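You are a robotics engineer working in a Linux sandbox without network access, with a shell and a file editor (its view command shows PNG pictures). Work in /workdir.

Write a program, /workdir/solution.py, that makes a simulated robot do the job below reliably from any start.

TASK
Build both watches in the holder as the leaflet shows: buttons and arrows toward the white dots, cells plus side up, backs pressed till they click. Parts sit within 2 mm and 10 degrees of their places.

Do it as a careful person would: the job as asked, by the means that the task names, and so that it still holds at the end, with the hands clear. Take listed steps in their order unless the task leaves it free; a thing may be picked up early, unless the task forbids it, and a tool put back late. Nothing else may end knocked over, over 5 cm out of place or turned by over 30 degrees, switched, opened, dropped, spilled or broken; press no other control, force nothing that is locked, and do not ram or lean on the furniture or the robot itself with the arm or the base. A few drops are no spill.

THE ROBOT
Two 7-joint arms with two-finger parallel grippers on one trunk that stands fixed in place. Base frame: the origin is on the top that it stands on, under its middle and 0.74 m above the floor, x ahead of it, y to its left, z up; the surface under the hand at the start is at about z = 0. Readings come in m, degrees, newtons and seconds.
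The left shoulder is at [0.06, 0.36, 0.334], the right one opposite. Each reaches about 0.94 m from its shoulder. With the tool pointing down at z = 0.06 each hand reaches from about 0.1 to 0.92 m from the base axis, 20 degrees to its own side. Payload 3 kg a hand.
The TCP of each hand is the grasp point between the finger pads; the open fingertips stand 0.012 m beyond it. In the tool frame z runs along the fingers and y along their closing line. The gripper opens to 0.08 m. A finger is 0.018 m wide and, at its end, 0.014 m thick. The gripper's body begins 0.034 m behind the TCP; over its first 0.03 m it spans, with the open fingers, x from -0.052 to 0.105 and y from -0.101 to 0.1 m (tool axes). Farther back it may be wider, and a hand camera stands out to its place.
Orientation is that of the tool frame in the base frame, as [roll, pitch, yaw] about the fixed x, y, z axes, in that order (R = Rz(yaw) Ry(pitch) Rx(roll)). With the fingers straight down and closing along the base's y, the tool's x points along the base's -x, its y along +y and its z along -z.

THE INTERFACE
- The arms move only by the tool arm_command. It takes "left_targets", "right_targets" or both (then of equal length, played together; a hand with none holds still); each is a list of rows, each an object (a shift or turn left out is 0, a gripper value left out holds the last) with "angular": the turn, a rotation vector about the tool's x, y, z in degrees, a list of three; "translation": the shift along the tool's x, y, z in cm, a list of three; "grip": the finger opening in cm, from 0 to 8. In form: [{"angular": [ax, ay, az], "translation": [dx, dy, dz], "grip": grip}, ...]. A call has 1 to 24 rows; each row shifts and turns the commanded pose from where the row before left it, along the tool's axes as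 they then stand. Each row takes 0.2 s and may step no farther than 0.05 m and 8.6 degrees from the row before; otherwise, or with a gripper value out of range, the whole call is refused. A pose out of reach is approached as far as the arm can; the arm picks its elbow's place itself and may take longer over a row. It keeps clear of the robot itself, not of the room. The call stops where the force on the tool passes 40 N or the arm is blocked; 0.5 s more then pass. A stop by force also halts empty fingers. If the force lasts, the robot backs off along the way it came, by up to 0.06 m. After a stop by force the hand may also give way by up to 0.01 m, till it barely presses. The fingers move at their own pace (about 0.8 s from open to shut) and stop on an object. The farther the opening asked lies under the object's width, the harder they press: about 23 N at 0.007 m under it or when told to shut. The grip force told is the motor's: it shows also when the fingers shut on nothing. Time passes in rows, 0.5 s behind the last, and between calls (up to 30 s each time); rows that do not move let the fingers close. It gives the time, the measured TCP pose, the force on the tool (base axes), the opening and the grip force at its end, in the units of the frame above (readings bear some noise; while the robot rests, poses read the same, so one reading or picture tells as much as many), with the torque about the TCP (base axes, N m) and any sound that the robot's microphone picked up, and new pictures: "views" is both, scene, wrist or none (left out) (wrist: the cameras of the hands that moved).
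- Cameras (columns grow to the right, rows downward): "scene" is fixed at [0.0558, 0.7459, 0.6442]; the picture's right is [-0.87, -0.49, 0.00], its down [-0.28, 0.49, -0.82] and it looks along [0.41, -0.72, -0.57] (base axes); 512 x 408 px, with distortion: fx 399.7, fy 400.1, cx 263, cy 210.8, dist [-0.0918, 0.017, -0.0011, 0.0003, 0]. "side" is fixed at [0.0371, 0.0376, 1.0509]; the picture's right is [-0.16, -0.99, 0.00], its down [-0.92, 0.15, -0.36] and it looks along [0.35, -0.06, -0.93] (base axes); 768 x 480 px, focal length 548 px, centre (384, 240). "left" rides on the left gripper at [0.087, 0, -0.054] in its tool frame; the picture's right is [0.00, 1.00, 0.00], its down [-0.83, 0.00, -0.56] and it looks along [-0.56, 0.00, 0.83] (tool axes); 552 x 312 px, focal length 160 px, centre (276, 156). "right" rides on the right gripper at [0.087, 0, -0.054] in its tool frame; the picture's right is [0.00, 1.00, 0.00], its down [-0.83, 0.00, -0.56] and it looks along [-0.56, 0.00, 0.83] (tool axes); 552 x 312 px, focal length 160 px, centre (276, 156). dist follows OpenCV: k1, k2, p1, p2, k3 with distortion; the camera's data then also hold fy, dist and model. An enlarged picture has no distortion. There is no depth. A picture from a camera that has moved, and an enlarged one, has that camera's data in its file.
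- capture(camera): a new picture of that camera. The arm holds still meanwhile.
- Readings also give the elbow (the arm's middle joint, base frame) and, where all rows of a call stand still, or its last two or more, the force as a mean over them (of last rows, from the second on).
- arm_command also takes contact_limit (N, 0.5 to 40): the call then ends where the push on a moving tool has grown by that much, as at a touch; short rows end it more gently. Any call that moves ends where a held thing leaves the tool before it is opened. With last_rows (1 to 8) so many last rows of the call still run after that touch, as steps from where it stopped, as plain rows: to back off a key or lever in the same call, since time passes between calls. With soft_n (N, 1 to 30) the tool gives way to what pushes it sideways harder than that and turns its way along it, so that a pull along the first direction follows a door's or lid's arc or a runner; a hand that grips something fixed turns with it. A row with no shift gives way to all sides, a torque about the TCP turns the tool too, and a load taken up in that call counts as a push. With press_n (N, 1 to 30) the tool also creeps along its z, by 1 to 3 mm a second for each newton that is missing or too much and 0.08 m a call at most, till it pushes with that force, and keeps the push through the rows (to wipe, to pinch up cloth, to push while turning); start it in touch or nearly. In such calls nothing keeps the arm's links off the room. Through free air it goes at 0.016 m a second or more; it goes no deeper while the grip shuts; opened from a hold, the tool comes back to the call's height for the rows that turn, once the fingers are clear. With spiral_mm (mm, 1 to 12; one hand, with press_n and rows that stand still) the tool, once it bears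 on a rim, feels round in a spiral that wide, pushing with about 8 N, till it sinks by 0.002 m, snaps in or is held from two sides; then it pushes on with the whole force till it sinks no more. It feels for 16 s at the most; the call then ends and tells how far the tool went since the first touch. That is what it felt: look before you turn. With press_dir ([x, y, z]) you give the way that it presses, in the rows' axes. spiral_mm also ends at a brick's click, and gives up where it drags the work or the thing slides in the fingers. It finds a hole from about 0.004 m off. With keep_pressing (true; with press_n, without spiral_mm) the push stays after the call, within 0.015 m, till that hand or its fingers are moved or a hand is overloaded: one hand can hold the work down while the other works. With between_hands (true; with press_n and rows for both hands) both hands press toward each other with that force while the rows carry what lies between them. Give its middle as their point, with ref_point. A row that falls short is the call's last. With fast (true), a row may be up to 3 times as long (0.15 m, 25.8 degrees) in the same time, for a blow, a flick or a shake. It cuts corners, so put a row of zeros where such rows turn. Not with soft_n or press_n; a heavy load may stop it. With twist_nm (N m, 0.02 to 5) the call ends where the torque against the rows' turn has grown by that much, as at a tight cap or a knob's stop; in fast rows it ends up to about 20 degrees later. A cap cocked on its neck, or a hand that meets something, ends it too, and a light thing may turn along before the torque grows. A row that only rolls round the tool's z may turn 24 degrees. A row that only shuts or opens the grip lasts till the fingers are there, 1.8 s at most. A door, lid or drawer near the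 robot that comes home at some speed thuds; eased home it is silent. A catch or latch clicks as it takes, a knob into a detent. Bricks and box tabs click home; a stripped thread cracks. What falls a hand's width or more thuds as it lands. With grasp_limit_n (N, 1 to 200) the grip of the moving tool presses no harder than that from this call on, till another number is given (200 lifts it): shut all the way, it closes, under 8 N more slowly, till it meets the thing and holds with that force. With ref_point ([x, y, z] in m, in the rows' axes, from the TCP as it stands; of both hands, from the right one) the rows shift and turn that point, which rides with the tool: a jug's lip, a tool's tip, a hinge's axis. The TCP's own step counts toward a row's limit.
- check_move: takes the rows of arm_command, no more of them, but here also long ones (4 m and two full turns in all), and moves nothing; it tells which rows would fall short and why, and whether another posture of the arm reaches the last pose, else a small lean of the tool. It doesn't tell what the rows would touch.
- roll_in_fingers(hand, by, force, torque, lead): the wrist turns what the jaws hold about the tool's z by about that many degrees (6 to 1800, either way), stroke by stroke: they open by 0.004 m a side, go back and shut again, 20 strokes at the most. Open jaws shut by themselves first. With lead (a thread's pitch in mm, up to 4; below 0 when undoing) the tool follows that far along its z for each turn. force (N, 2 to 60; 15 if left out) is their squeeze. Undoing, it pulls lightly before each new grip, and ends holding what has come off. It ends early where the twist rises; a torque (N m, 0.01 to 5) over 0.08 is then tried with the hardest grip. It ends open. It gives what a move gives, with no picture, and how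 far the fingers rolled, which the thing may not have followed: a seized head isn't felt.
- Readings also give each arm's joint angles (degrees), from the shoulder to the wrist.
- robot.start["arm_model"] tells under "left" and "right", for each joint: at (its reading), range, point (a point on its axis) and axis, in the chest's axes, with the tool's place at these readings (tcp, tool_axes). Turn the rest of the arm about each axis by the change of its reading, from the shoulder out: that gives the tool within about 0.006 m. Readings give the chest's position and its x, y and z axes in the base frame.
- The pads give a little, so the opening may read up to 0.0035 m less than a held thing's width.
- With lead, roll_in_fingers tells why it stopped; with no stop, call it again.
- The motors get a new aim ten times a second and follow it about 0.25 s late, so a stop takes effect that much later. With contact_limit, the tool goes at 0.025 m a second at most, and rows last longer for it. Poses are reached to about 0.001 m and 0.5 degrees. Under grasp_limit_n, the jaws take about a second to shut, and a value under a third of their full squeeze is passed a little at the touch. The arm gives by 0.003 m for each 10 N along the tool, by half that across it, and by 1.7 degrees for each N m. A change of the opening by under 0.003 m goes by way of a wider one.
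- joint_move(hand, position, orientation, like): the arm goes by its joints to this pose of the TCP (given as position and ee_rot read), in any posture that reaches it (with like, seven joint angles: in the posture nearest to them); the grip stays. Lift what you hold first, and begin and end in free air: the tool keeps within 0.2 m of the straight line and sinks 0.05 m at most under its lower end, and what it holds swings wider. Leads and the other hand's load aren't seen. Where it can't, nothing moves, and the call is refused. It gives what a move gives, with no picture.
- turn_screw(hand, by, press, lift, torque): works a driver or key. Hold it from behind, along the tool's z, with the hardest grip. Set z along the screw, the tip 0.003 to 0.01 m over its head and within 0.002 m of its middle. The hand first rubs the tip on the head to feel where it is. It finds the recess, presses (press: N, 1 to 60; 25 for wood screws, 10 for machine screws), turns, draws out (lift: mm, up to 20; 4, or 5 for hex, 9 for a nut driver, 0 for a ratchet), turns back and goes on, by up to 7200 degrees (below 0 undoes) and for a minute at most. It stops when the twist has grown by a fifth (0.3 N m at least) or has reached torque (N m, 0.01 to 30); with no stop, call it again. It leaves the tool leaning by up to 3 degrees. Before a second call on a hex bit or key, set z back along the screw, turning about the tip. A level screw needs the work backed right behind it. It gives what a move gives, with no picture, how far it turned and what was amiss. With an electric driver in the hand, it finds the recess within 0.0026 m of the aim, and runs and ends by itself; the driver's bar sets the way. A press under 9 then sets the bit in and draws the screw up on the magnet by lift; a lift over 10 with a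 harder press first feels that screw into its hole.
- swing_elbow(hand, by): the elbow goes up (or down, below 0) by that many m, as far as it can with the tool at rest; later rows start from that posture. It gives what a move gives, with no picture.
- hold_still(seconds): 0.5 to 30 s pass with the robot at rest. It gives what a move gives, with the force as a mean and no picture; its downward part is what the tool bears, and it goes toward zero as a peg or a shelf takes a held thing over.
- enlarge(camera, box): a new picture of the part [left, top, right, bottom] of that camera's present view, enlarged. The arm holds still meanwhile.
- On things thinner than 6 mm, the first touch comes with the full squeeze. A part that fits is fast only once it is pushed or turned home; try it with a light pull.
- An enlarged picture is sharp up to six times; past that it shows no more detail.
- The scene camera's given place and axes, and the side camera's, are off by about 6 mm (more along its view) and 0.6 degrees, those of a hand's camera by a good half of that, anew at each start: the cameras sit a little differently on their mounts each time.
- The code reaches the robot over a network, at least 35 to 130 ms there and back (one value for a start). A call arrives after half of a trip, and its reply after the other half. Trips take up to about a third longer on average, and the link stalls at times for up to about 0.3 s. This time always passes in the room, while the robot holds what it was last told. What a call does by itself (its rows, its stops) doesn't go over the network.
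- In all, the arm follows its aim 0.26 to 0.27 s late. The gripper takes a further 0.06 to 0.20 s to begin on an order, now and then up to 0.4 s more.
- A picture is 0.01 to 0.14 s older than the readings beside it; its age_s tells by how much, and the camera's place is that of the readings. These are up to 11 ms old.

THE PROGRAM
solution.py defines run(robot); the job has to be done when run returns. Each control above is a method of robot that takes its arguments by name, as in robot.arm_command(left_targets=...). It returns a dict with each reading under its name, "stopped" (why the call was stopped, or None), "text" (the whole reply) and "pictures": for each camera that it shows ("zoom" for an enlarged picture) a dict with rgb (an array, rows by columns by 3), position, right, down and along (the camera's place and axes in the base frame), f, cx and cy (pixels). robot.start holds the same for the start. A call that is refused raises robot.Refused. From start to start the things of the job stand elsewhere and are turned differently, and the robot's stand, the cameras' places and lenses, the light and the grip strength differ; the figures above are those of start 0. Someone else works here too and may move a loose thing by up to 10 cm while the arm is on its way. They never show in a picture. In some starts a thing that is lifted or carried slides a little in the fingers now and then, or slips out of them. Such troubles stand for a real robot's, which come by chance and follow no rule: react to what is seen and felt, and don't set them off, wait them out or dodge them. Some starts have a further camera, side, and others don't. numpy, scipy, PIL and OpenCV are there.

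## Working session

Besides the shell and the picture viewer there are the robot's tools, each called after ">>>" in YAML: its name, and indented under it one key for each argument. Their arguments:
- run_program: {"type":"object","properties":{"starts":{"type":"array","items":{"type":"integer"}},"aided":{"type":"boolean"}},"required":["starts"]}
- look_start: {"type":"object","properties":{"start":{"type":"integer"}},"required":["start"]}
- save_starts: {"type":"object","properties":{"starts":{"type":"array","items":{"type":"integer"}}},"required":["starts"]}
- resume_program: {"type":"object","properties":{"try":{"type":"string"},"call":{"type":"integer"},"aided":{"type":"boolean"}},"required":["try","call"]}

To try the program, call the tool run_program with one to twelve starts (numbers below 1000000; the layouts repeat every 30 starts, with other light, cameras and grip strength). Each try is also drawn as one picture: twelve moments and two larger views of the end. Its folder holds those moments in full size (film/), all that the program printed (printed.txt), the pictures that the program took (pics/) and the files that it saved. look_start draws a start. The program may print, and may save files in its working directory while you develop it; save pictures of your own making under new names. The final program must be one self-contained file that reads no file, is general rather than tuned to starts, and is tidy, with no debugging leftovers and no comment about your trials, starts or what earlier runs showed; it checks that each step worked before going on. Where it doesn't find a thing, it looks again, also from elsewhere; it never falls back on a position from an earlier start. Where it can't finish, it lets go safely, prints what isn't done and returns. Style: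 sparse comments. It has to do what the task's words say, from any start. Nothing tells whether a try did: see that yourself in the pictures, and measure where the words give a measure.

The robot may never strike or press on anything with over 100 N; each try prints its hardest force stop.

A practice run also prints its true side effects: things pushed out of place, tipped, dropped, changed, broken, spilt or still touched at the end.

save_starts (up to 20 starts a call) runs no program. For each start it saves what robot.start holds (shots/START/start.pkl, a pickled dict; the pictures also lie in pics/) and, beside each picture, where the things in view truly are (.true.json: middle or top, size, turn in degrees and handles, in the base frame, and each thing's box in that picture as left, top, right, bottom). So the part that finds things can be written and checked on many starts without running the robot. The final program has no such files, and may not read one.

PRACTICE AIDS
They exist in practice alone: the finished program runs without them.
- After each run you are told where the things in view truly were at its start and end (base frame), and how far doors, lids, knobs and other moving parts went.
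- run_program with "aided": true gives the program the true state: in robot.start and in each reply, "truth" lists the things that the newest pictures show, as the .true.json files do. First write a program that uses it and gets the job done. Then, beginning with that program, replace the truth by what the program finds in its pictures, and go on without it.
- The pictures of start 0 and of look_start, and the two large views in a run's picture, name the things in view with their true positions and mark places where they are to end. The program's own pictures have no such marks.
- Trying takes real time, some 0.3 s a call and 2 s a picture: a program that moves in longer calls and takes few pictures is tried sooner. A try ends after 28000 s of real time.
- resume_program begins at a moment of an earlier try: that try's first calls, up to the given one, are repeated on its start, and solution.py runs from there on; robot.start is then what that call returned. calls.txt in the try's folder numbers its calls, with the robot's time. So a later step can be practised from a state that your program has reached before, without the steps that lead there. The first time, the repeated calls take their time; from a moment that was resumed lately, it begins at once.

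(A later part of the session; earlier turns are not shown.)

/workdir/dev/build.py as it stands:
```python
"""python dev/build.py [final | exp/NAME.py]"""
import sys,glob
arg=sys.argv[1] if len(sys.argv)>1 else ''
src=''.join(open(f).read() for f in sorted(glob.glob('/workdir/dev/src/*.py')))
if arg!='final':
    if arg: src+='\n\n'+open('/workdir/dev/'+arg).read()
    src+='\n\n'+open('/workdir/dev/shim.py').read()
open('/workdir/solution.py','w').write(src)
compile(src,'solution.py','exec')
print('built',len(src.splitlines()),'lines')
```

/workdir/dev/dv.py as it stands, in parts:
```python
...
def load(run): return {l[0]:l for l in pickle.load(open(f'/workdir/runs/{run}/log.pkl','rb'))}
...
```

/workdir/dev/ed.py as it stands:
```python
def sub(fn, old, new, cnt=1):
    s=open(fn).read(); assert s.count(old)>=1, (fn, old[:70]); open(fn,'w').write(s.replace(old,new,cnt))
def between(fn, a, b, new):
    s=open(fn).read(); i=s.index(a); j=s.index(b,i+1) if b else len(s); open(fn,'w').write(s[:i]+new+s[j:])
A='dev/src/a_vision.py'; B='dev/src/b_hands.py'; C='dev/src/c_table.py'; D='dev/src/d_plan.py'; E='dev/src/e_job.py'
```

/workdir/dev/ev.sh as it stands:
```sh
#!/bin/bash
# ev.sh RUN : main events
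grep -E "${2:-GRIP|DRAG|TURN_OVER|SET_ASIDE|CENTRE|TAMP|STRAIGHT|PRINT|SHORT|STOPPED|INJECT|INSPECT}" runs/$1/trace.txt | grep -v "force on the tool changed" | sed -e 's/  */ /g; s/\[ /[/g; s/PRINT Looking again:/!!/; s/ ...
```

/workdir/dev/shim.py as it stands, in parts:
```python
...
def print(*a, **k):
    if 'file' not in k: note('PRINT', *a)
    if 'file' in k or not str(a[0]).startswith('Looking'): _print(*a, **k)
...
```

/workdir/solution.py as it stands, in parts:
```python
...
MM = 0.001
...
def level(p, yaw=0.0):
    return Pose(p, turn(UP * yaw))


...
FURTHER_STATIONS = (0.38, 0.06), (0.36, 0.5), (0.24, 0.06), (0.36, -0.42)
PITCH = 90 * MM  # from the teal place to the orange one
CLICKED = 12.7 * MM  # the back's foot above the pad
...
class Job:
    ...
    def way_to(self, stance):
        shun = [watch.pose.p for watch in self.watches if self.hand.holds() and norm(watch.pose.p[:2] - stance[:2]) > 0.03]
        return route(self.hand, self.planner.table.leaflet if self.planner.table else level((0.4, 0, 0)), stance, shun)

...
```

```bash
cd /workdir; for s in 100 101 102 103 104 105 106 107; do echo $s snaps $(grep -c "HEARD.*snap" runs/034_start$s/trace.txt) other: $(grep HEARD runs/034_start$s/trace.txt | grep -v snap | wc -l) aside $(grep -c SET_ASIDE runs/034_start$s/trace.txt) centre $(grep -c -E "CENTRE|TAMP" runs/034_start$s/trace.txt); done; W=130 dev/ev.sh 034_start107 | head -40
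```

```text
100 snaps 2 other: 0 aside 0 centre 0
101 snaps 2 other: 0 aside 0 centre 0
102 snaps 2 other: 0 aside 0 centre 0
103 snaps 2 other: 0 aside 1 centre 0
104 snaps 2 other: 0 aside 0 centre 1
105 snaps 2 other: 0 aside 0 centre 0
106 snaps 2 other: 0 aside 0 centre 0
107 snaps 2 other: 0 aside 1 centre 0
 21.9 c31 GRIP shell teal [254.8 65.5 0. ] y-85.4 t[-0.1 0. ] cost 1.5 left yaw -90 lean 0
 51.0 c44 STOPPED row 11 (left hand): SLIP
 51.0 c44 !! the left : row 11 (left hand): SLIP
 72.2 c78 GRIP shell teal [276.3 -13.6 6.2] y-22.6 t[-3.8 18.4] cost 0.3 left yaw -75 lean 0
 103.6 c94 SET_ASIDE 
 103.6 c94 GRIP shell teal [431.5 48.5 -0.2] y-20.7 t[-0. -0.2] cost 0.2 left yaw -35 lean 0
 134.0 c118 INSPECT teal shell [-0.6 -0.4 0. ] y-1.0 t[0.8 0.1] seated True
 134.0 c118 GRIP shell orange [428.8 313.3 0. ] y174.9 t[-0.1 -0.4] cost 1.5 left yaw 50 lean 0
 146.4 c126 GRIP shell orange [429.1 313.2 -0.1] y174.7 t[0.1 0.1] cost 1.8 right yaw 120 lean 0
 174.6 c140 STOPPED row 9 (right hand): SLIP
 174.6 c140 !! the right : row 9 (right hand): SLIP
 191.8 c173 GRIP shell orange [419.5 222.4 3.5] y135.0 t[-0.2 0.1] cost 0.6 left yaw 10 lean 0
 229.0 c194 INSPECT orange shell [0.4 0.3 0.3] y-0.2 t[-0. -0.1] seated True
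 229.0 c194 GRIP board [407.2 -201. 11.6] y-63.3 t[-0.5 0. ] cost 0.4 left yaw -45 lean 0
 262.4 c220 INSPECT orange board [-0.4 0.1 1.5] y-0.1 t[0.1 0.2] seated True
 262.4 c220 GRIP board [407.1 -269.1 11.5] y-112.1 t[-0.6 0.2] cost 1.6 right yaw 20 lean 0
 272.1 c222 STRAIGHTEN left [352.9 565.9 332.9] [-3. -39.1 -29.1 150.7 -19.9 66. -18.2]
 312.4 c253 INSPECT teal board [-0.6 0.9 0.8] y0.6 t[0.4 -0.7] seated True
 312.4 c253 GRIP ring [341. -200.9 12.2] y0.0 t[-0.9 0.5] cost 0.1 right yaw 0 lean 0
 346.6 c280 INSPECT teal ring [0.2 -0.2 5.9] y-0.0 t[-0.3 -0.1] seated True
 346.6 c280 GRIP ring [340.8 -268.7 12.2] y0.0 t[-0.3 0.2] cost 0.3 right yaw 35 lean 0
 380.0 c308 INSPECT orange ring [0.1 0.3 6. ] y-0.0 t[-0.4 -0.1] seated True
 380.0 c308 GRIP cell [279.5 -202.5 0. ] y0.0 t[-0.3 0.8] cost 0.9 left yaw -10 lean 0
 424.7 c341 INSPECT teal cell [1.4 -0.6 3.9] y0.0 t[-1. 0.3] seated True
 424.7 c341 GRIP cell [279.3 -271.3 3.1] y0.0 t[-0.2 0.2] cost 0.8 left yaw -10 lean 0
 455.8 c367 INSPECT orange cell [1.9 -0.9 3.8] y0.0 t[-1. 0.3] seated True
 455.8 c367 GRIP back [388.9 159.5 11.3] y0.0 t[-0. 0.1] cost 0.3 right yaw 35 lean 0
 492.3 c393 INSPECT orange back [0.3 0.2 13.3] y0.0 t[-0.1 0.2] seated True
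 494.0 c396 INSPECT orange back [0. 0.3 13.4] y0.0 t[-0. 0.1] seated True
 506.7 c405 INSPECT orange back [0. 0.2 12.1] y0.0 t[-0.1 0.2] seated True
 506.7 c405 GRIP back [293.1 158.8 10.1] y0.0 t[-0.1 0.4] cost 0.1 right yaw 45 lean 0
 529.6 c425 INSPECT teal back [0.1 -0.1 13.4] y0.0 t[-0.1 -0.2] seated True
 531.5 c428 INSPECT teal back [0.1 -0.1 13.3] y0.0 t[-0.1 -0.2] seated True
 546.5 c439 INSPECT teal back [-0. 0.6 12.1] y-0.0 t[-0.2 -0.2] seated True
 552.3 c441 PRINT Both watches are built.
 552.3 c441 PRINT mishaps 2
 552.3 c441 PRINT sim 552.3 real 492 cpu 69 calls 441 pictures 164
```

View /workdir/runs/034_start107/film.png

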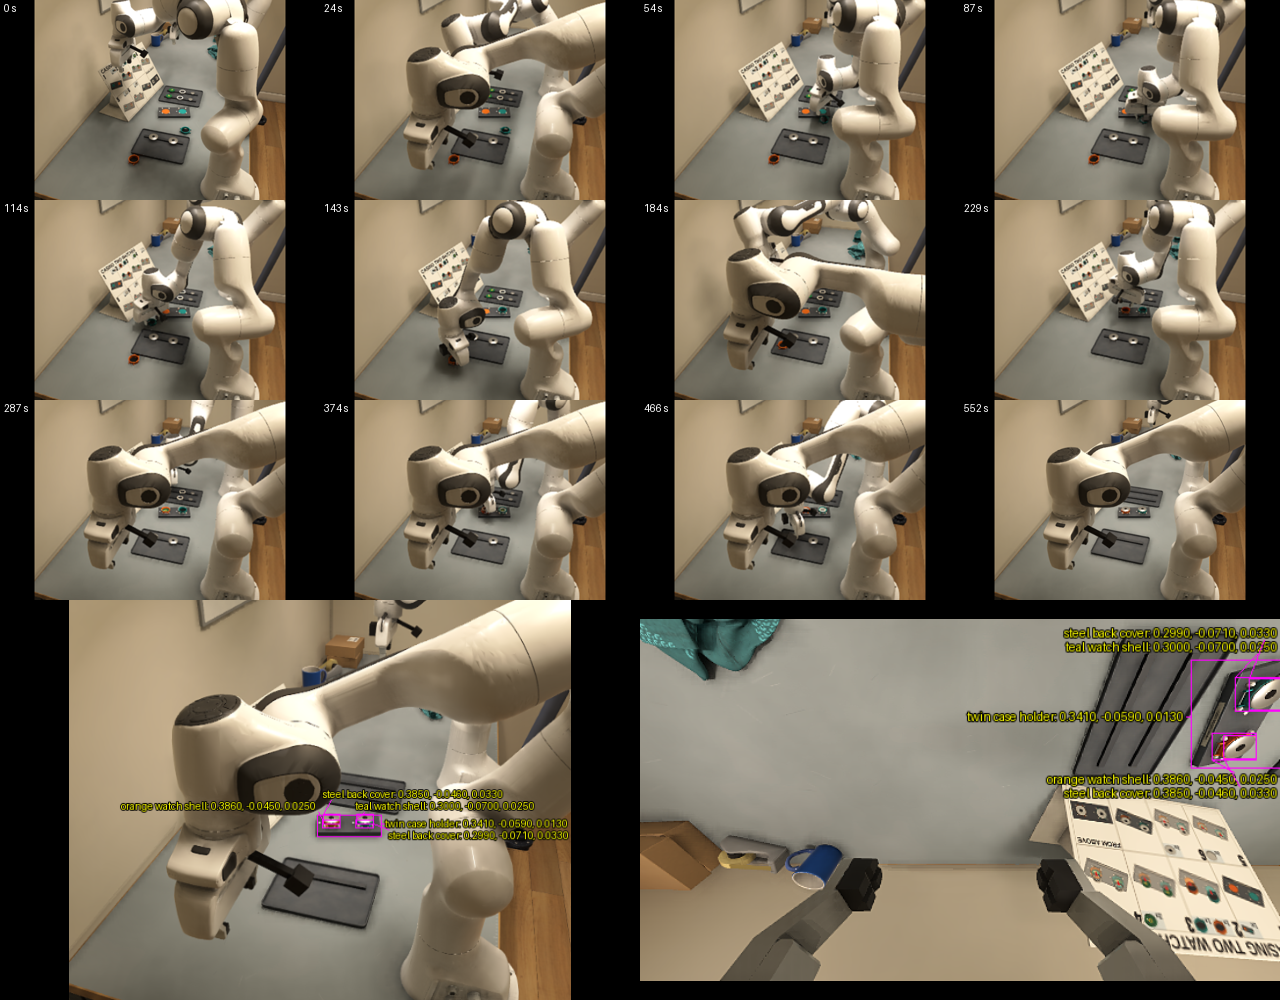

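>>> run_program:
  starts: [108,109,110,111,112,113,114,115,116,117,118,119]
  aided: true

```text
start 108: the program ran to its end; ended at 520 s after 418 calls; force stops 0; side effects: none; picture: runs/035_start108/film.png
truly, at the start (base frame, m): twin case holder middle [0.267, -0.001, 0.013], turned -14.0 degrees; teal watch shell middle [0.393, 0.109, 0.007], turned 140.0 degrees; green display board middle [0.405, -0.15, 0.014], turned -65.0 degrees; white spacer ring middle [0.34, -0.151, 0.015], turned -90.0 degrees; coin cell middle [0.278, -0.151, 0.015], turned -90.0 degrees; orange watch shell middle [0.436, -0.02, 0.007], turned 128.0 degrees; green display board middle [0.406, -0.218, 0.014], turned -110.0 degrees; white spacer ring middle [0.34, -0.219, 0.015], turned -90.0 degrees; coin cell middle [0.278, -0.219, 0.015], turned -50.0 degrees; steel back cover middle [0.388, 0.209, 0.015], turned -90.0 degrees; steel back cover middle [0.292, 0.209, 0.015], turned -90.0 degrees; watch leaflet middle [0.633, 0.1, 0.133], turned -96.0 degrees; movement tray middle [0.34, -0.185, 0.006], turned -90.0 degrees
truly, at the end (base frame, m): twin case holder middle [0.267, -0.001, 0.013], turned -14.0 degrees; teal watch shell middle [0.225, 0.011, 0.025], turned -14.0 degrees; green display board middle [0.31, -0.013, 0.022], turned -14.0 degrees; white spacer ring middle [0.311, -0.013, 0.026], turned -89.0 degrees; coin cell middle [0.311, -0.013, 0.026], turned -90.0 degrees; orange watch shell middle [0.312, -0.013, 0.025], turned -14.0 degrees; green display board middle [0.223, 0.011, 0.022], turned -15.0 degrees; white spacer ring middle [0.224, 0.011, 0.026], turned -89.0 degrees; coin cell middle [0.224, 0.011, 0.026],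 turned -50.0 degrees; steel back cover middle [0.311, -0.013, 0.033], turned -90.0 degrees; steel back cover middle [0.224, 0.011, 0.033], turned -90.0 degrees
Both watches are built.
mishaps 1
sim 519.9 real 524 cpu 47 calls 418 pictures 136

start 109: the program ran to its end; ended at 390 s after 310 calls; force stops 0; side effects: none; picture: runs/035_start109/film.png
truly, at the start (base frame, m): twin case holder middle [0.29, -0.016, 0.013], turned -12.0 degrees; teal watch shell middle [0.431, 0.019, 0.007], turned -108.0 degrees; green display board middle [0.411, -0.141, 0.014], turned -63.0 degrees; white spacer ring middle [0.346, -0.144, 0.015], turned -88.0 degrees; coin cell middle [0.284, -0.146, 0.015], turned -88.0 degrees; orange watch shell middle [0.198, 0.272, 0.007], turned -128.0 degrees; green display board middle [0.415, -0.209, 0.014], turned -108.0 degrees; white spacer ring middle [0.348, -0.212, 0.015], turned -88.0 degrees; coin cell middle [0.286, -0.214, 0.015], turned -48.0 degrees; steel back cover middle [0.394, 0.2, 0.015], turned -96.0 degrees; steel back cover middle [0.298, 0.21, 0.015], turned -96.0 degrees; watch leaflet middle [0.622, 0.053, 0.133], turned -89.0 degrees; movement tray middle [0.347, -0.178, 0.006], turned -88.0 degrees; case tray middle [0.35, 0.241, 0.006], turned -96.0 degrees
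truly, at the end (base frame, m): twin case holder middle [0.29, -0.016, 0.013], turned -12.0 degrees; teal watch shell middle [0.247, -0.007, 0.025], turned -12.0 degrees; green display board middle [0.333, -0.025, 0.022], turned -12.0 degrees; white spacer ring middle [0.334, -0.025, 0.026], turned -89.0 degrees; coin cell middle [0.334, -0.025, 0.026], turned -89.0 degrees; orange watch shell middle [0.335, -0.026, 0.025], turned -12.0 degrees; green display board middle [0.244, -0.006, 0.022], turned -12.0 degrees; white spacer ring middle [0.245, -0.006, 0.026], turned -88.0 degrees; coin cell middle [0.246, -0.006, 0.026], turned -48.0 degrees; steel back cover middle [0.334, -0.025, 0.033], turned -96.0 degrees; steel back cover middle [0.245, -0.006, 0.033], turned -95.0 degrees
Both watches are built.
mishaps 0
sim 389.8 real 388 cpu 31 calls 310 pictures 104

start 110: the program ran to its end; ended at 514 s after 389 calls; force stops 0; side effects: none; picture: runs/035_start110/film.png
truly, at the start (base frame, m): twin case holder middle [0.17, 0.075, 0.013], turned 172.0 degrees; teal watch shell middle [0.388, 0.276, 0.011], turned -82.0 degrees; green display board middle [0.413, -0.145, 0.014], turned -67.0 degrees; white spacer ring middle [0.347, -0.144, 0.015], turned -92.0 degrees; coin cell middle [0.285, -0.143, 0.015], turned -92.0 degrees; orange watch shell middle [0.333, 0.385, 0.007], turned -156.0 degrees; green display board middle [0.412, -0.213, 0.014], turned -112.0 degrees; white spacer ring middle [0.345, -0.212, 0.015], turned -92.0 degrees; coin cell middle [0.283, -0.211, 0.015], turned -52.0 degrees; steel back cover middle [0.388, 0.209, 0.015], turned -90.0 degrees; steel back cover middle [0.292, 0.209, 0.015],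 turned -90.0 degrees; watch leaflet middle [0.617, 0.041, 0.133], turned -99.0 degrees; movement tray middle [0.346, -0.178, 0.006], turned -92.0 degrees; case tray middle [0.34, 0.245, 0.006], turned -90.0 degrees
truly, at the end (base frame, m): twin case holder middle [0.17, 0.075, 0.013], turned 172.0 degrees; teal watch shell middle [0.213, 0.069, 0.025], turned 172.0 degrees; green display board middle [0.216, 0.069, 0.022], turned 172.0 degrees; white spacer ring middle [0.214, 0.069, 0.026], turned -92.0 degrees; coin cell middle [0.214, 0.069, 0.026], turned -92.0 degrees; orange watch shell middle [0.125, 0.082, 0.025], turned 173.0 degrees; green display board middle [0.127, 0.082, 0.022], turned 173.0 degrees; white spacer ring middle [0.126, 0.082, 0.026], turned -92.0 degrees; coin cell middle [0.126, 0.082, 0.026], turned -52.0 degrees; steel back cover middle [0.126, 0.082, 0.033], turned -130.0 degrees; steel back cover middle [0.214, 0.069, 0.033], turned -91.0 degrees
Both watches are built.
mishaps 1
sim 514.4 real 485 cpu 37 calls 389 pictures 137

start 111: the program ran to its end; ended at 491 s after 370 calls; force stops 0; side effects: none; picture: runs/035_start111/film.png
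truly, at the start (base frame, m): twin case holder middle [0.194, -0.052, 0.013], turned 7.0 degrees; teal watch shell middle [0.162, 0.094, 0.007], turned 162.0 degrees; green display board middle [0.408, -0.195, 0.014], turned -63.0 degrees; white spacer ring middle [0.343, -0.198, 0.015], turned -88.0 degrees; coin cell middle [0.281, -0.2, 0.015], turned -88.0 degrees; orange watch shell middle [0.383, -0.002, 0.007], turned 69.0 degrees; green display board middle [0.411, -0.263, 0.014], turned -108.0 degrees; white spacer ring middle [0.345, -0.266, 0.015], turned -88.0 degrees; coin cell middle [0.283, -0.268, 0.015], turned -48.0 degrees; steel back cover middle [0.388, 0.159, 0.015], turned -90.0 degrees; steel back cover middle [0.292, 0.159, 0.015], turned -90.0 degrees; watch leaflet middle [0.623, -0.082, 0.133], turned -97.0 degrees; movement tray middle [0.344, -0.232, 0.006], turned -88.0 degrees; case tray middle [0.34, 0.195, 0.006], turned -90.0 degrees
truly, at the end (base frame, m): twin case holder middle [0.194, -0.052, 0.013], turned 7.0 degrees; teal watch shell middle [0.151, -0.057, 0.025], turned 8.0 degrees; green display board middle [0.238, -0.047, 0.022], turned 8.0 degrees; white spacer ring middle [0.239, -0.047, 0.026], turned -88.0 degrees; coin cell middle [0.24, -0.046, 0.026], turned -88.0 degrees; orange watch shell middle [0.24, -0.047, 0.025], turned 8.0 degrees; green display board middle [0.148, -0.057, 0.022], turned 8.0 degrees; white spacer ring middle [0.149, -0.057, 0.026], turned -94.0 degrees; coin cell middle [0.149, -0.056, 0.026], turned -52.0 degrees; steel back cover middle [0.149, -0.057, 0.033], turned -115.0 degrees; steel back cover middle [0.239, -0.047, 0.033], turned -90.0 degrees
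Both watches are built.
mishaps 0
sim 490.8 real 473 cpu 34 calls 370 pictures 110

start 112: the program ran to its end; ended at 442 s after 347 calls; force stops 0; side effects: none; picture: runs/035_start112/film.png
truly, at the start (base frame, m): twin case holder middle [0.305, 0.015, 0.013], turned 176.0 degrees; teal watch shell middle [0.217, 0.417, 0.007], turned 119.0 degrees; green display board middle [0.305, -0.15, 0.014], turned -65.0 degrees; white spacer ring middle [0.24, -0.151, 0.015], turned -90.0 degrees; coin cell middle [0.178, -0.151, 0.015], turned -90.0 degrees; orange watch shell middle [0.144, -0.001, 0.007], turned -152.0 degrees; green display board middle [0.306, -0.218, 0.014], turned -110.0 degrees; white spacer ring middle [0.24, -0.219, 0.015], turned -90.0 degrees; coin cell middle [0.178, -0.219, 0.015], turned -50.0 degrees; steel back cover middle [0.288, 0.209, 0.015], turned -90.0 degrees; steel back cover middle [0.192, 0.209, 0.015], turned -90.0 degrees; watch leaflet middle [0.512, 0.091, 0.133], turned -90.0 degrees; movement tray middle [0.24, -0.185, 0.006], turned -90.0 degrees
truly, at the end (base frame, m): twin case holder middle [0.305, 0.015, 0.013], turned 176.0 degrees; teal watch shell middle [0.348, 0.013, 0.025], turned 177.0 degrees; green display board middle [0.351, 0.013, 0.022], turned 177.0 degrees; white spacer ring middle [0.26, 0.018, 0.026], turned -75.0 degrees; coin cell middle [0.26, 0.018, 0.026], turned -90.0 degrees; orange watch shell middle [0.258, 0.018, 0.025], turned 176.0 degrees; green display board middle [0.261, 0.019, 0.022], turned 177.0 degrees; white spacer ring middle [0.35, 0.013, 0.026], turned -91.0 degrees; coin cell middle [0.349, 0.014, 0.026], turned 104.0 degrees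; steel back cover middle [0.26, 0.018, 0.033], turned -90.0 degrees; steel back cover middle [0.35, 0.013, 0.033], turned 145.0 degrees
Both watches are built.
mishaps 0
sim 441.7 real 418 cpu 27 calls 347 pictures 107

start 113: the program ran to its end; ended at 349 s after 294 calls; force stops 0; side effects: none; picture: runs/035_start113/film.png
truly, at the start (base frame, m): twin case holder middle [0.33, -0.033, 0.013], turned -175.0 degrees; teal watch shell middle [0.242, 0.122, 0.007], turned -136.0 degrees; green display board middle [0.406, -0.15, 0.014], turned -65.0 degrees; white spacer ring middle [0.34, -0.151, 0.015], turned -90.0 degrees; coin cell middle [0.278, -0.151, 0.015], turned -90.0 degrees; orange watch shell middle [0.452, 0.353, 0.007], turned 139.0 degrees; green display board middle [0.406, -0.218, 0.014], turned -110.0 degrees; white spacer ring middle [0.34, -0.219, 0.015], turned -90.0 degrees; coin cell middle [0.278, -0.219, 0.015], turned -50.0 degrees; steel back cover middle [0.38, 0.2, 0.015], turned -102.0 degrees; steel back cover middle [0.286, 0.22, 0.015], turned -102.0 degrees; watch leaflet middle [0.606, -0.106, 0.133], turned -90.0 degrees; movement tray middle [0.34, -0.185, 0.006], turned -90.0 degrees; case tray middle [0.341, 0.245, 0.006], turned -102.0 degrees
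truly, at the end (base frame, m): twin case holder middle [0.33, -0.033, 0.013], turned -175.0 degrees; teal watch shell middle [0.375, -0.029, 0.025], turned -175.0 degrees; green display board middle [0.377, -0.028, 0.022], turned -175.0 degrees; white spacer ring middle [0.285, -0.037, 0.026], turned -90.0 degrees; coin cell middle [0.285, -0.037, 0.026], turned -90.0 degrees; orange watch shell middle [0.284, -0.036, 0.025], turned -176.0 degrees; green display board middle [0.286, -0.037, 0.022], turned -176.0 degrees; white spacer ring middle [0.376, -0.029, 0.026], turned -90.0 degrees; coin cell middle [0.376, -0.029, 0.026], turned -50.0 degrees; steel back cover middle [0.376, -0.029, 0.033], turned -102.0 degrees; steel back cover middle [0.285, -0.036, 0.033], turned -102.0 degrees
Both watches are built.
mishaps 0
sim 348.9 real 356 cpu 30 calls 294 pictures 103

start 114: the program ran to its end; ended at 469 s after 378 calls; force stops 0; side effects: none; picture: runs/035_start114/film.png
truly, at the start (base frame, m): twin case holder middle [0.33, -0.058, 0.013], turned -24.0 degrees; teal watch shell middle [0.338, 0.176, 0.011], turned -82.0 degrees; green display board middle [0.358, -0.245, 0.014], turned -67.0 degrees; white spacer ring middle [0.292, -0.243, 0.015], turned -92.0 degrees; coin cell middle [0.23, -0.241, 0.015], turned -92.0 degrees; orange watch shell middle [0.164, 0.017, 0.007], turned 5.0 degrees; green display board middle [0.356, -0.313, 0.014], turned -112.0 degrees; white spacer ring middle [0.29, -0.311, 0.015], turned -92.0 degrees; coin cell middle [0.228, -0.309, 0.015], turned -52.0 degrees; steel back cover middle [0.338, 0.109, 0.015], turned -90.0 degrees; steel back cover middle [0.242, 0.109, 0.015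], turned -90.0 degrees; watch leaflet middle [0.6, -0.064, 0.133], turned -94.0 degrees; case tray middle [0.29, 0.145, 0.006], turned -90.0 degrees; movement tray middle [0.291, -0.277, 0.006], turned -92.0 degrees
truly, at the end (base frame, m): twin case holder middle [0.33, -0.058, 0.013], turned -24.0 degrees; teal watch shell middle [0.291, -0.041, 0.025], turned -24.0 degrees; green display board middle [0.369, -0.076, 0.022], turned -23.0 degrees; white spacer ring middle [0.371, -0.076, 0.026], turned -92.0 degrees; coin cell middle [0.289, -0.041, 0.026], turned -92.0 degrees; orange watch shell middle [0.372, -0.077, 0.025], turned -23.0 degrees; green display board middle [0.288, -0.041, 0.022], turned -21.0 degrees; white spacer ring middle [0.29, -0.041, 0.026], turned -92.0 degrees; coin cell middle [0.371, -0.076, 0.026], turned -52.0 degrees; steel back cover middle [0.371, -0.076, 0.033], turned -93.0 degrees; steel back cover middle [0.289, -0.041, 0.033], turned -90.0 degrees; movement tray middle [0.291, -0.277, 0.006], turned -92.0 degrees
Both watches are built.
mishaps 1
sim 468.7 real 459 cpu 46 calls 378 pictures 133

start 115: the program ran to its end; ended at 496 s after 372 calls; force stops 0; side effects: none; picture: runs/035_start115/film.png
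truly, at the start (base frame, m): twin case holder middle [0.364, 0.022, 0.013], turned -1.0 degrees; teal watch shell middle [0.425, 0.283, 0.011], turned 138.0 degrees; green display board middle [0.411, -0.154, 0.014], turned -69.0 degrees; white spacer ring middle [0.346, -0.15, 0.015], turned -94.0 degrees; coin cell middle [0.284, -0.146, 0.015], turned -94.0 degrees; orange watch shell middle [0.187, 0.114, 0.007], turned -110.0 degrees; green display board middle [0.407, -0.222, 0.014], turned -114.0 degrees; white spacer ring middle [0.341, -0.218, 0.015], turned -94.0 degrees; coin cell middle [0.279, -0.213, 0.015], turned -54.0 degrees; steel back cover middle [0.388, 0.209, 0.015], turned -90.0 degrees; steel back cover middle [0.292, 0.209, 0.015], turned -90.0 degrees; watch leaflet middle [0.642, -0.062, 0.133], turned -97.0 degrees; movement tray middle [0.344, -0.184, 0.006], turned -94.0 degrees; case tray middle [0.34, 0.245, 0.006], turned -90.0 degrees
truly, at the end (base frame, m): twin case holder middle [0.364, 0.022, 0.013], turned -1.0 degrees; teal watch shell middle [0.321, 0.024, 0.025], turned -2.0 degrees; green display board middle [0.409, 0.021, 0.022], turned -2.0 degrees; white spacer ring middle [0.32, 0.024, 0.026], turned -95.0 degrees; coin cell middle [0.32, 0.023, 0.026], turned -98.0 degrees; orange watch shell middle [0.411, 0.022, 0.025], turned -2.0 degrees; green display board middle [0.319, 0.024, 0.022], turned -4.0 degrees; white spacer ring middle [0.41, 0.022, 0.026], turned -93.0 degrees; coin cell middle [0.411, 0.021, 0.026], turned -57.0 degrees; steel back cover middle [0.41, 0.022, 0.033], turned -90.0 degrees; steel back cover middle [0.32, 0.024, 0.033], turned -90.0 degrees
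Both watches are built.
mishaps 0
sim 495.6 real 445 cpu 30 calls 372 pictures 106

start 116: the program ran to its end; ended at 355 s after 290 calls; force stops 0; side effects: none; picture: runs/035_start116/film.png
truly, at the start (base frame, m): twin case holder middle [0.152, 0.067, 0.013], turned -180.0 degrees; teal watch shell middle [0.426, 0.076, 0.007], turned 6.0 degrees; green display board middle [0.365, -0.103, 0.014], turned -69.0 degrees; white spacer ring middle [0.299, -0.099, 0.015], turned -94.0 degrees; coin cell middle [0.237, -0.095, 0.015], turned -94.0 degrees; orange watch shell middle [0.275, 0.36, 0.011], turned 108.0 degrees; green display board middle [0.361, -0.171, 0.014], turned -114.0 degrees; white spacer ring middle [0.295, -0.167, 0.015], turned -94.0 degrees; coin cell middle [0.233, -0.163, 0.015], turned -54.0 degrees; steel back cover middle [0.343, 0.27, 0.015], turned -87.0 degrees; steel back cover middle [0.247, 0.265, 0.015], turned -87.0 degrees; watch leaflet middle [0.609, 0.092, 0.133], turned -90.0 degrees; movement tray middle [0.297, -0.133, 0.006], turned -94.0 degrees
truly, at the end (base frame, m): twin case holder middle [0.152, 0.067, 0.013], turned -180.0 degrees; teal watch shell middle [0.195, 0.067, 0.025], turned -180.0 degrees; green display board middle [0.198, 0.067, 0.022], turned -179.0 degrees; white spacer ring middle [0.197, 0.067, 0.026], turned -94.0 degrees; coin cell middle [0.197, 0.067, 0.026], turned -94.0 degrees; orange watch shell middle [0.106, 0.067, 0.025], turned 180.0 degrees; green display board middle [0.108, 0.067, 0.022], turned -180.0 degrees; white spacer ring middle [0.107, 0.068, 0.026], turned -94.0 degrees; coin cell middle [0.107, 0.067, 0.026], turned -54.0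 degrees; steel back cover middle [0.107, 0.067, 0.033], turned -121.0 degrees; steel back cover middle [0.197, 0.067, 0.033], turned -87.0 degrees; case tray middle [0.293, 0.304, 0.006], turned -87.0 degrees
Both watches are built.
mishaps 0
sim 355.3 real 338 cpu 25 calls 290 pictures 102

start 117: the program ran to its end; ended at 435 s after 356 calls; force stops 0; side effects: none; picture: runs/035_start117/film.png
truly, at the start (base frame, m): twin case holder middle [0.399, 0.125, 0.013], turned 41.0 degrees; teal watch shell middle [0.417, 0.479, 0.007], turned -155.0 degrees; green display board middle [0.402, -0.04, 0.014], turned -63.0 degrees; white spacer ring middle [0.337, -0.042, 0.015], turned -88.0 degrees; coin cell middle [0.275, -0.044, 0.015], turned -88.0 degrees; orange watch shell middle [0.242, 0.381, 0.011], turned 172.0 degrees; green display board middle [0.405, -0.107, 0.014], turned -108.0 degrees; white spacer ring middle [0.338, -0.11, 0.015], turned -88.0 degrees; coin cell middle [0.277, -0.112, 0.015], turned -48.0 degrees; steel back cover middle [0.385, 0.304, 0.015], turned -88.0 degrees; steel back cover middle [0.289, 0.301, 0.015], turned -88.0 degrees; watch leaflet middle [0.628, 0.098, 0.133], turned -95.0 degrees; case tray middle [0.336, 0.338, 0.006], turned -88.0 degrees; movement tray middle [0.338, -0.076, 0.006], turned -88.0 degrees
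truly, at the end (base frame, m): twin case holder middle [0.399, 0.125, 0.013], turned 41.0 degrees; teal watch shell middle [0.366, 0.097, 0.025], turned 41.0 degrees; green display board middle [0.364, 0.096, 0.022], turned 40.0 degrees; white spacer ring middle [0.433, 0.154, 0.026], turned -89.0 degrees; coin cell middle [0.364, 0.096, 0.026], turned -88.0 degrees; orange watch shell middle [0.434, 0.155, 0.025], turned 41.0 degrees; green display board middle [0.432, 0.154, 0.022], turned 41.0 degrees; white spacer ring middle [0.364, 0.096, 0.026], turned -89.0 degrees; coin cell middle [0.433, 0.154, 0.026], turned -47.0 degrees; steel back cover middle [0.433, 0.155, 0.033], turned -105.0 degrees; steel back cover middle [0.365, 0.096, 0.033], turned -85.0 degrees; case tray middle [0.336, 0.338, 0.006], turned -88.0 degrees
Both watches are built.
mishaps 1
sim 434.7 real 440 cpu 49 calls 356 pictures 136

start 118: the program ran to its end; ended at 496 s after 396 calls; force stops 0; side effects: none; picture: runs/035_start118/film.png
truly, at the start (base frame, m): twin case holder middle [0.205, 0.019, 0.013], turned -25.0 degrees; teal watch shell middle [0.419, 0.054, 0.007], turned -80.0 degrees; green display board middle [0.401, -0.145, 0.014], turned -58.0 degrees; white spacer ring middle [0.336, -0.154, 0.015], turned -83.0 degrees; coin cell middle [0.275, -0.162, 0.015], turned -83.0 degrees; orange watch shell middle [0.382, 0.419, 0.007], turned -14.0 degrees; green display board middle [0.411, -0.212, 0.014], turned -103.0 degrees; white spacer ring middle [0.345, -0.222, 0.015], turned -83.0 degrees; coin cell middle [0.284, -0.23, 0.015], turned -43.0 degrees; steel back cover middle [0.388, 0.209, 0.015], turned -90.0 degrees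; steel back cover middle [0.292, 0.209, 0.015], turned -90.0 degrees; watch leaflet middle [0.622, -0.071, 0.133], turned -98.0 degrees; movement tray middle [0.341, -0.188, 0.006], turned -83.0 degrees; case tray middle [0.34, 0.245, 0.006], turned -90.0 degrees
truly, at the end (base frame, m): twin case holder middle [0.205, 0.019, 0.013], turned -25.0 degrees; teal watch shell middle [0.165, 0.038, 0.025], turned -25.0 degrees; green display board middle [0.244, 0.001, 0.022], turned -26.0 degrees; white spacer ring middle [0.245, 0.0, 0.026], turned -81.0 degrees; coin cell middle [0.245, 0.0, 0.026], turned -84.0 degrees; orange watch shell middle [0.247, 0.0, 0.025], turned -25.0 degrees; green display board middle [0.162, 0.039, 0.022], turned -24.0 degrees; white spacer ring middle [0.163, 0.039, 0.026], turned -88.0 degrees; coin cell middle [0.163, 0.039, 0.026], turned -68.0 degrees; steel back cover middle [0.245, 0.0, 0.033], turned -90.0 degrees; steel back cover middle [0.163, 0.038, 0.033], turned -80.0 degrees
Both watches are built.
mishaps 1
sim 495.8 real 498 cpu 51 calls 396 pictures 142

start 119: the program ran to its end; ended at 466 s after 370 calls; force stops 0; side effects: none; picture: runs/035_start119/film.png
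truly, at the start (base frame, m): twin case holder middle [0.333, 0.019, 0.013], turned 161.0 degrees; teal watch shell middle [0.443, 0.129, 0.007], turned 13.0 degrees; green display board middle [0.405, -0.15, 0.014], turned -65.0 degrees; white spacer ring middle [0.34, -0.151, 0.015], turned -90.0 degrees; coin cell middle [0.278, -0.151, 0.015], turned -90.0 degrees; orange watch shell middle [0.42, 0.297, 0.011], turned 33.0 degrees; green display board middle [0.406, -0.218, 0.014], turned -110.0 degrees; white spacer ring middle [0.34, -0.219, 0.015], turned -90.0 degrees; coin cell middle [0.278, -0.219, 0.015], turned -50.0 degrees; steel back cover middle [0.388, 0.209, 0.015], turned -90.0 degrees; steel back cover middle [0.292, 0.209, 0.015], turned -90.0 degrees; watch leaflet middle [0.62, 0.088, 0.133], turned -99.0 degrees; movement tray middle [0.34, -0.185, 0.006], turned -90.0 degrees
truly, at the end (base frame, m): twin case holder middle [0.333, 0.019, 0.013], turned 161.0 degrees; teal watch shell middle [0.375, 0.005, 0.025], turned 162.0 degrees; green display board middle [0.377, 0.004, 0.022], turned 161.0 degrees; white spacer ring middle [0.376, 0.004, 0.026], turned -87.0 degrees; coin cell middle [0.377, 0.004, 0.026], turned -94.0 degrees; orange watch shell middle [0.289, 0.034, 0.025], turned 161.0 degrees; green display board middle [0.292, 0.033, 0.022], turned 162.0 degrees; white spacer ring middle [0.291, 0.033, 0.026], turned -90.0 degrees; coin cell middle [0.291, 0.033, 0.026], turned -49.0 degrees; steel back cover middle [0.376, 0.004, 0.033], turned -90.0 degrees; steel back cover middle [0.29, 0.034, 0.033], turned -90.0 degrees
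Both watches are built.
mishaps 0
sim 466.4 real 443 cpu 33 calls 370 pictures 113
```

```bash
cd /workdir; python - <<'EOF'
import pickle
L=pickle.load(open('runs/035_start119/log.pkl','rb'))
print(L[-1]['truth'][:3] if isinstance(L[-1]['truth'],list) else L[-1]['truth'])
EOF
for s in 108 110 114 117 118; do echo == $s; W=130 dev/ev.sh 035_start$s "PRINT Look|STOPPED|SET_ASIDE|CENTRE|TAMP"; done;  for d in runs/035*; do echo -n "$(grep -c 'HEARD.*snap' $d/trace.txt) "; done
```

```text
[{'name': 'twin case holder', 'centre': [0.333, 0.019, 0.013], 'size': [0.17, 0.076, 0.026], 'yaw': 161.0, 'tilt': 0, 'foot_top_z': [0.0, 0.026]}, {'name': 'teal watch shell', 'centre': [0.375, 0.005, 0.025], 'size': [0.049, 0.057, 0.014], 'yaw': 162.0, 'tilt': 0, 'foot_top_z': [0.018, 0.032]}, {'name': 'green display board', 'centre': [0.377, 0.004, 0.022], 'size': [0.035, 0.037, 0.004], 'yaw': 161.0, 'tilt': 0, 'foot_top_z': [0.02, 0.024]}]
== 108
 50.1 c45 STOPPED row 18 (left hand): SLIP
 52.7 c48 !! the shell is not in the orange watch.
 112.6 c101 SET_ASIDE 
 326.0 c266 STOPPED row 4 (left hand): SLIP
== 110
 78.5 c67 STOPPED row 6 (right hand): SLIP
 78.5 c67 !! the shell has left the fingers.
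== 114
 79.0 c64 STOPPED row 6 (left hand): SLIP
 79.0 c64 !! the shell has left the fingers.
== 117
 87.4 c69 STOPPED row 6 (left hand): SLIP
 87.4 c69 !! the left : row 6 (left hand): SLIP
 147.8 c122 STOPPED row 12 (left hand): SLIP
 150.6 c125 SET_ASIDE 
== 118
 52.3 c48 STOPPED row 11 (left hand): SLIP
 52.3 c48 !! the left : row 11 (left hand): SLIP
 118.2 c109 SET_ASIDE 
2 2 2 2 2 2 2 2 2 2 2 2 
```

```bash
cd /workdir; python - <<'EOF'
import sys; sys.path.insert(0,'dev')
from ed import *
sub(E, '''PITCH = 90 * MM''', '''KEEP_OUT = level((0.4, 0, 0))  # till the table has been seen, the hands keep clear of the space beyond this
PITCH = 90 * MM''')
sub(E, "if self.planner.table else level((0.4, 0, 0)), stance, shun)", "if self.planner.table else KEEP_OUT, stance, shun)")
EOF
python dev/build.py final; cp -r dev/src dev/src_ctx8c; cp solution.py dev/final_ctx8c.py
grep -n -E "open\(|truth|pickle|import |print\(|aided|start [0-9]|trial|earlier" solution.py; echo; grep -n "#" solution.py | grep -v -- "-----"; python -c "import solution; print('imports ok')"; rm -rf __pycache__
```

```text
built 1487 lines
2:from contextlib import suppress
3:from functools import partial
5:import cv2
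6:import numpy as np
7:from scipy.ndimage import distance_transform_edt, gaussian_filter, gaussian_filter1d, maximum_filter, uniform_filter1d
8:from scipy.spatial.transform import Rotation
1453:                print(f'Looking again: {trouble}.')
1482:        print(f'Giving up: {trouble}.')
1486:        print(f'The hand is not back at rest: {trouble}.')
1487:    print(f'Not done: {", ".join(job.undone())}.' if job.undone() else 'Both watches are built.')

13:GOOD = 0.78  # share of a model's edges that a sound fit meets
15:ROUND, KEY, FINE = 0, 1, 2  # kinds of edge: the same at any turn, showing the turn, seen only from near
434:TIP = 12 * MM  # fingertips beyond the TCP
437:SQUEEZE = 8  # newtons; more can shoot a thin disc out of the fingers
601:MAP_CORNER, MAP_SIZE = np.array([-0.05, -0.75, 0.015]), (750, 1500)  # one pixel a millimetre, rows along x
604:SEAT = {SHELL: 0.0, BOARD: 2 * MM, RING: 6 * MM, CELL: 6 * MM, BACK: 13.7 * MM}  # a part's foot above the pad
754:# A stance is a row of x, y, z, yaw and lean of the tool pointing down. BODY, BALLS (middle and radius) and
755:# LOW_CORNERS outline the hand in the tool frame.
763:BRACKET = np.array([0.075, 0.027])  # half the size of what stands between the arms
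766:# Height of the fingertips above a part's foot in the grip.
902:                if part.model is SHELL:  # leaning fingers get deepest with a lug under their middle
938:KEEP_OUT = level((0.4, 0, 0))  # till the table has been seen, the hands keep clear of the space beyond this
939:PITCH = 90 * MM  # from the teal place to the orange one
940:CLICKED = 12.7 * MM  # the back's foot above the pad
960:    loose = 2 if model is CELL else 1  # a cell shows few edges, and lies far off if it is not home
987:    # ---- getting about
1042:    # ---- finding things
1158:    # ---- handling
1391:    # ---- the leaflet's steps
imports ok
```

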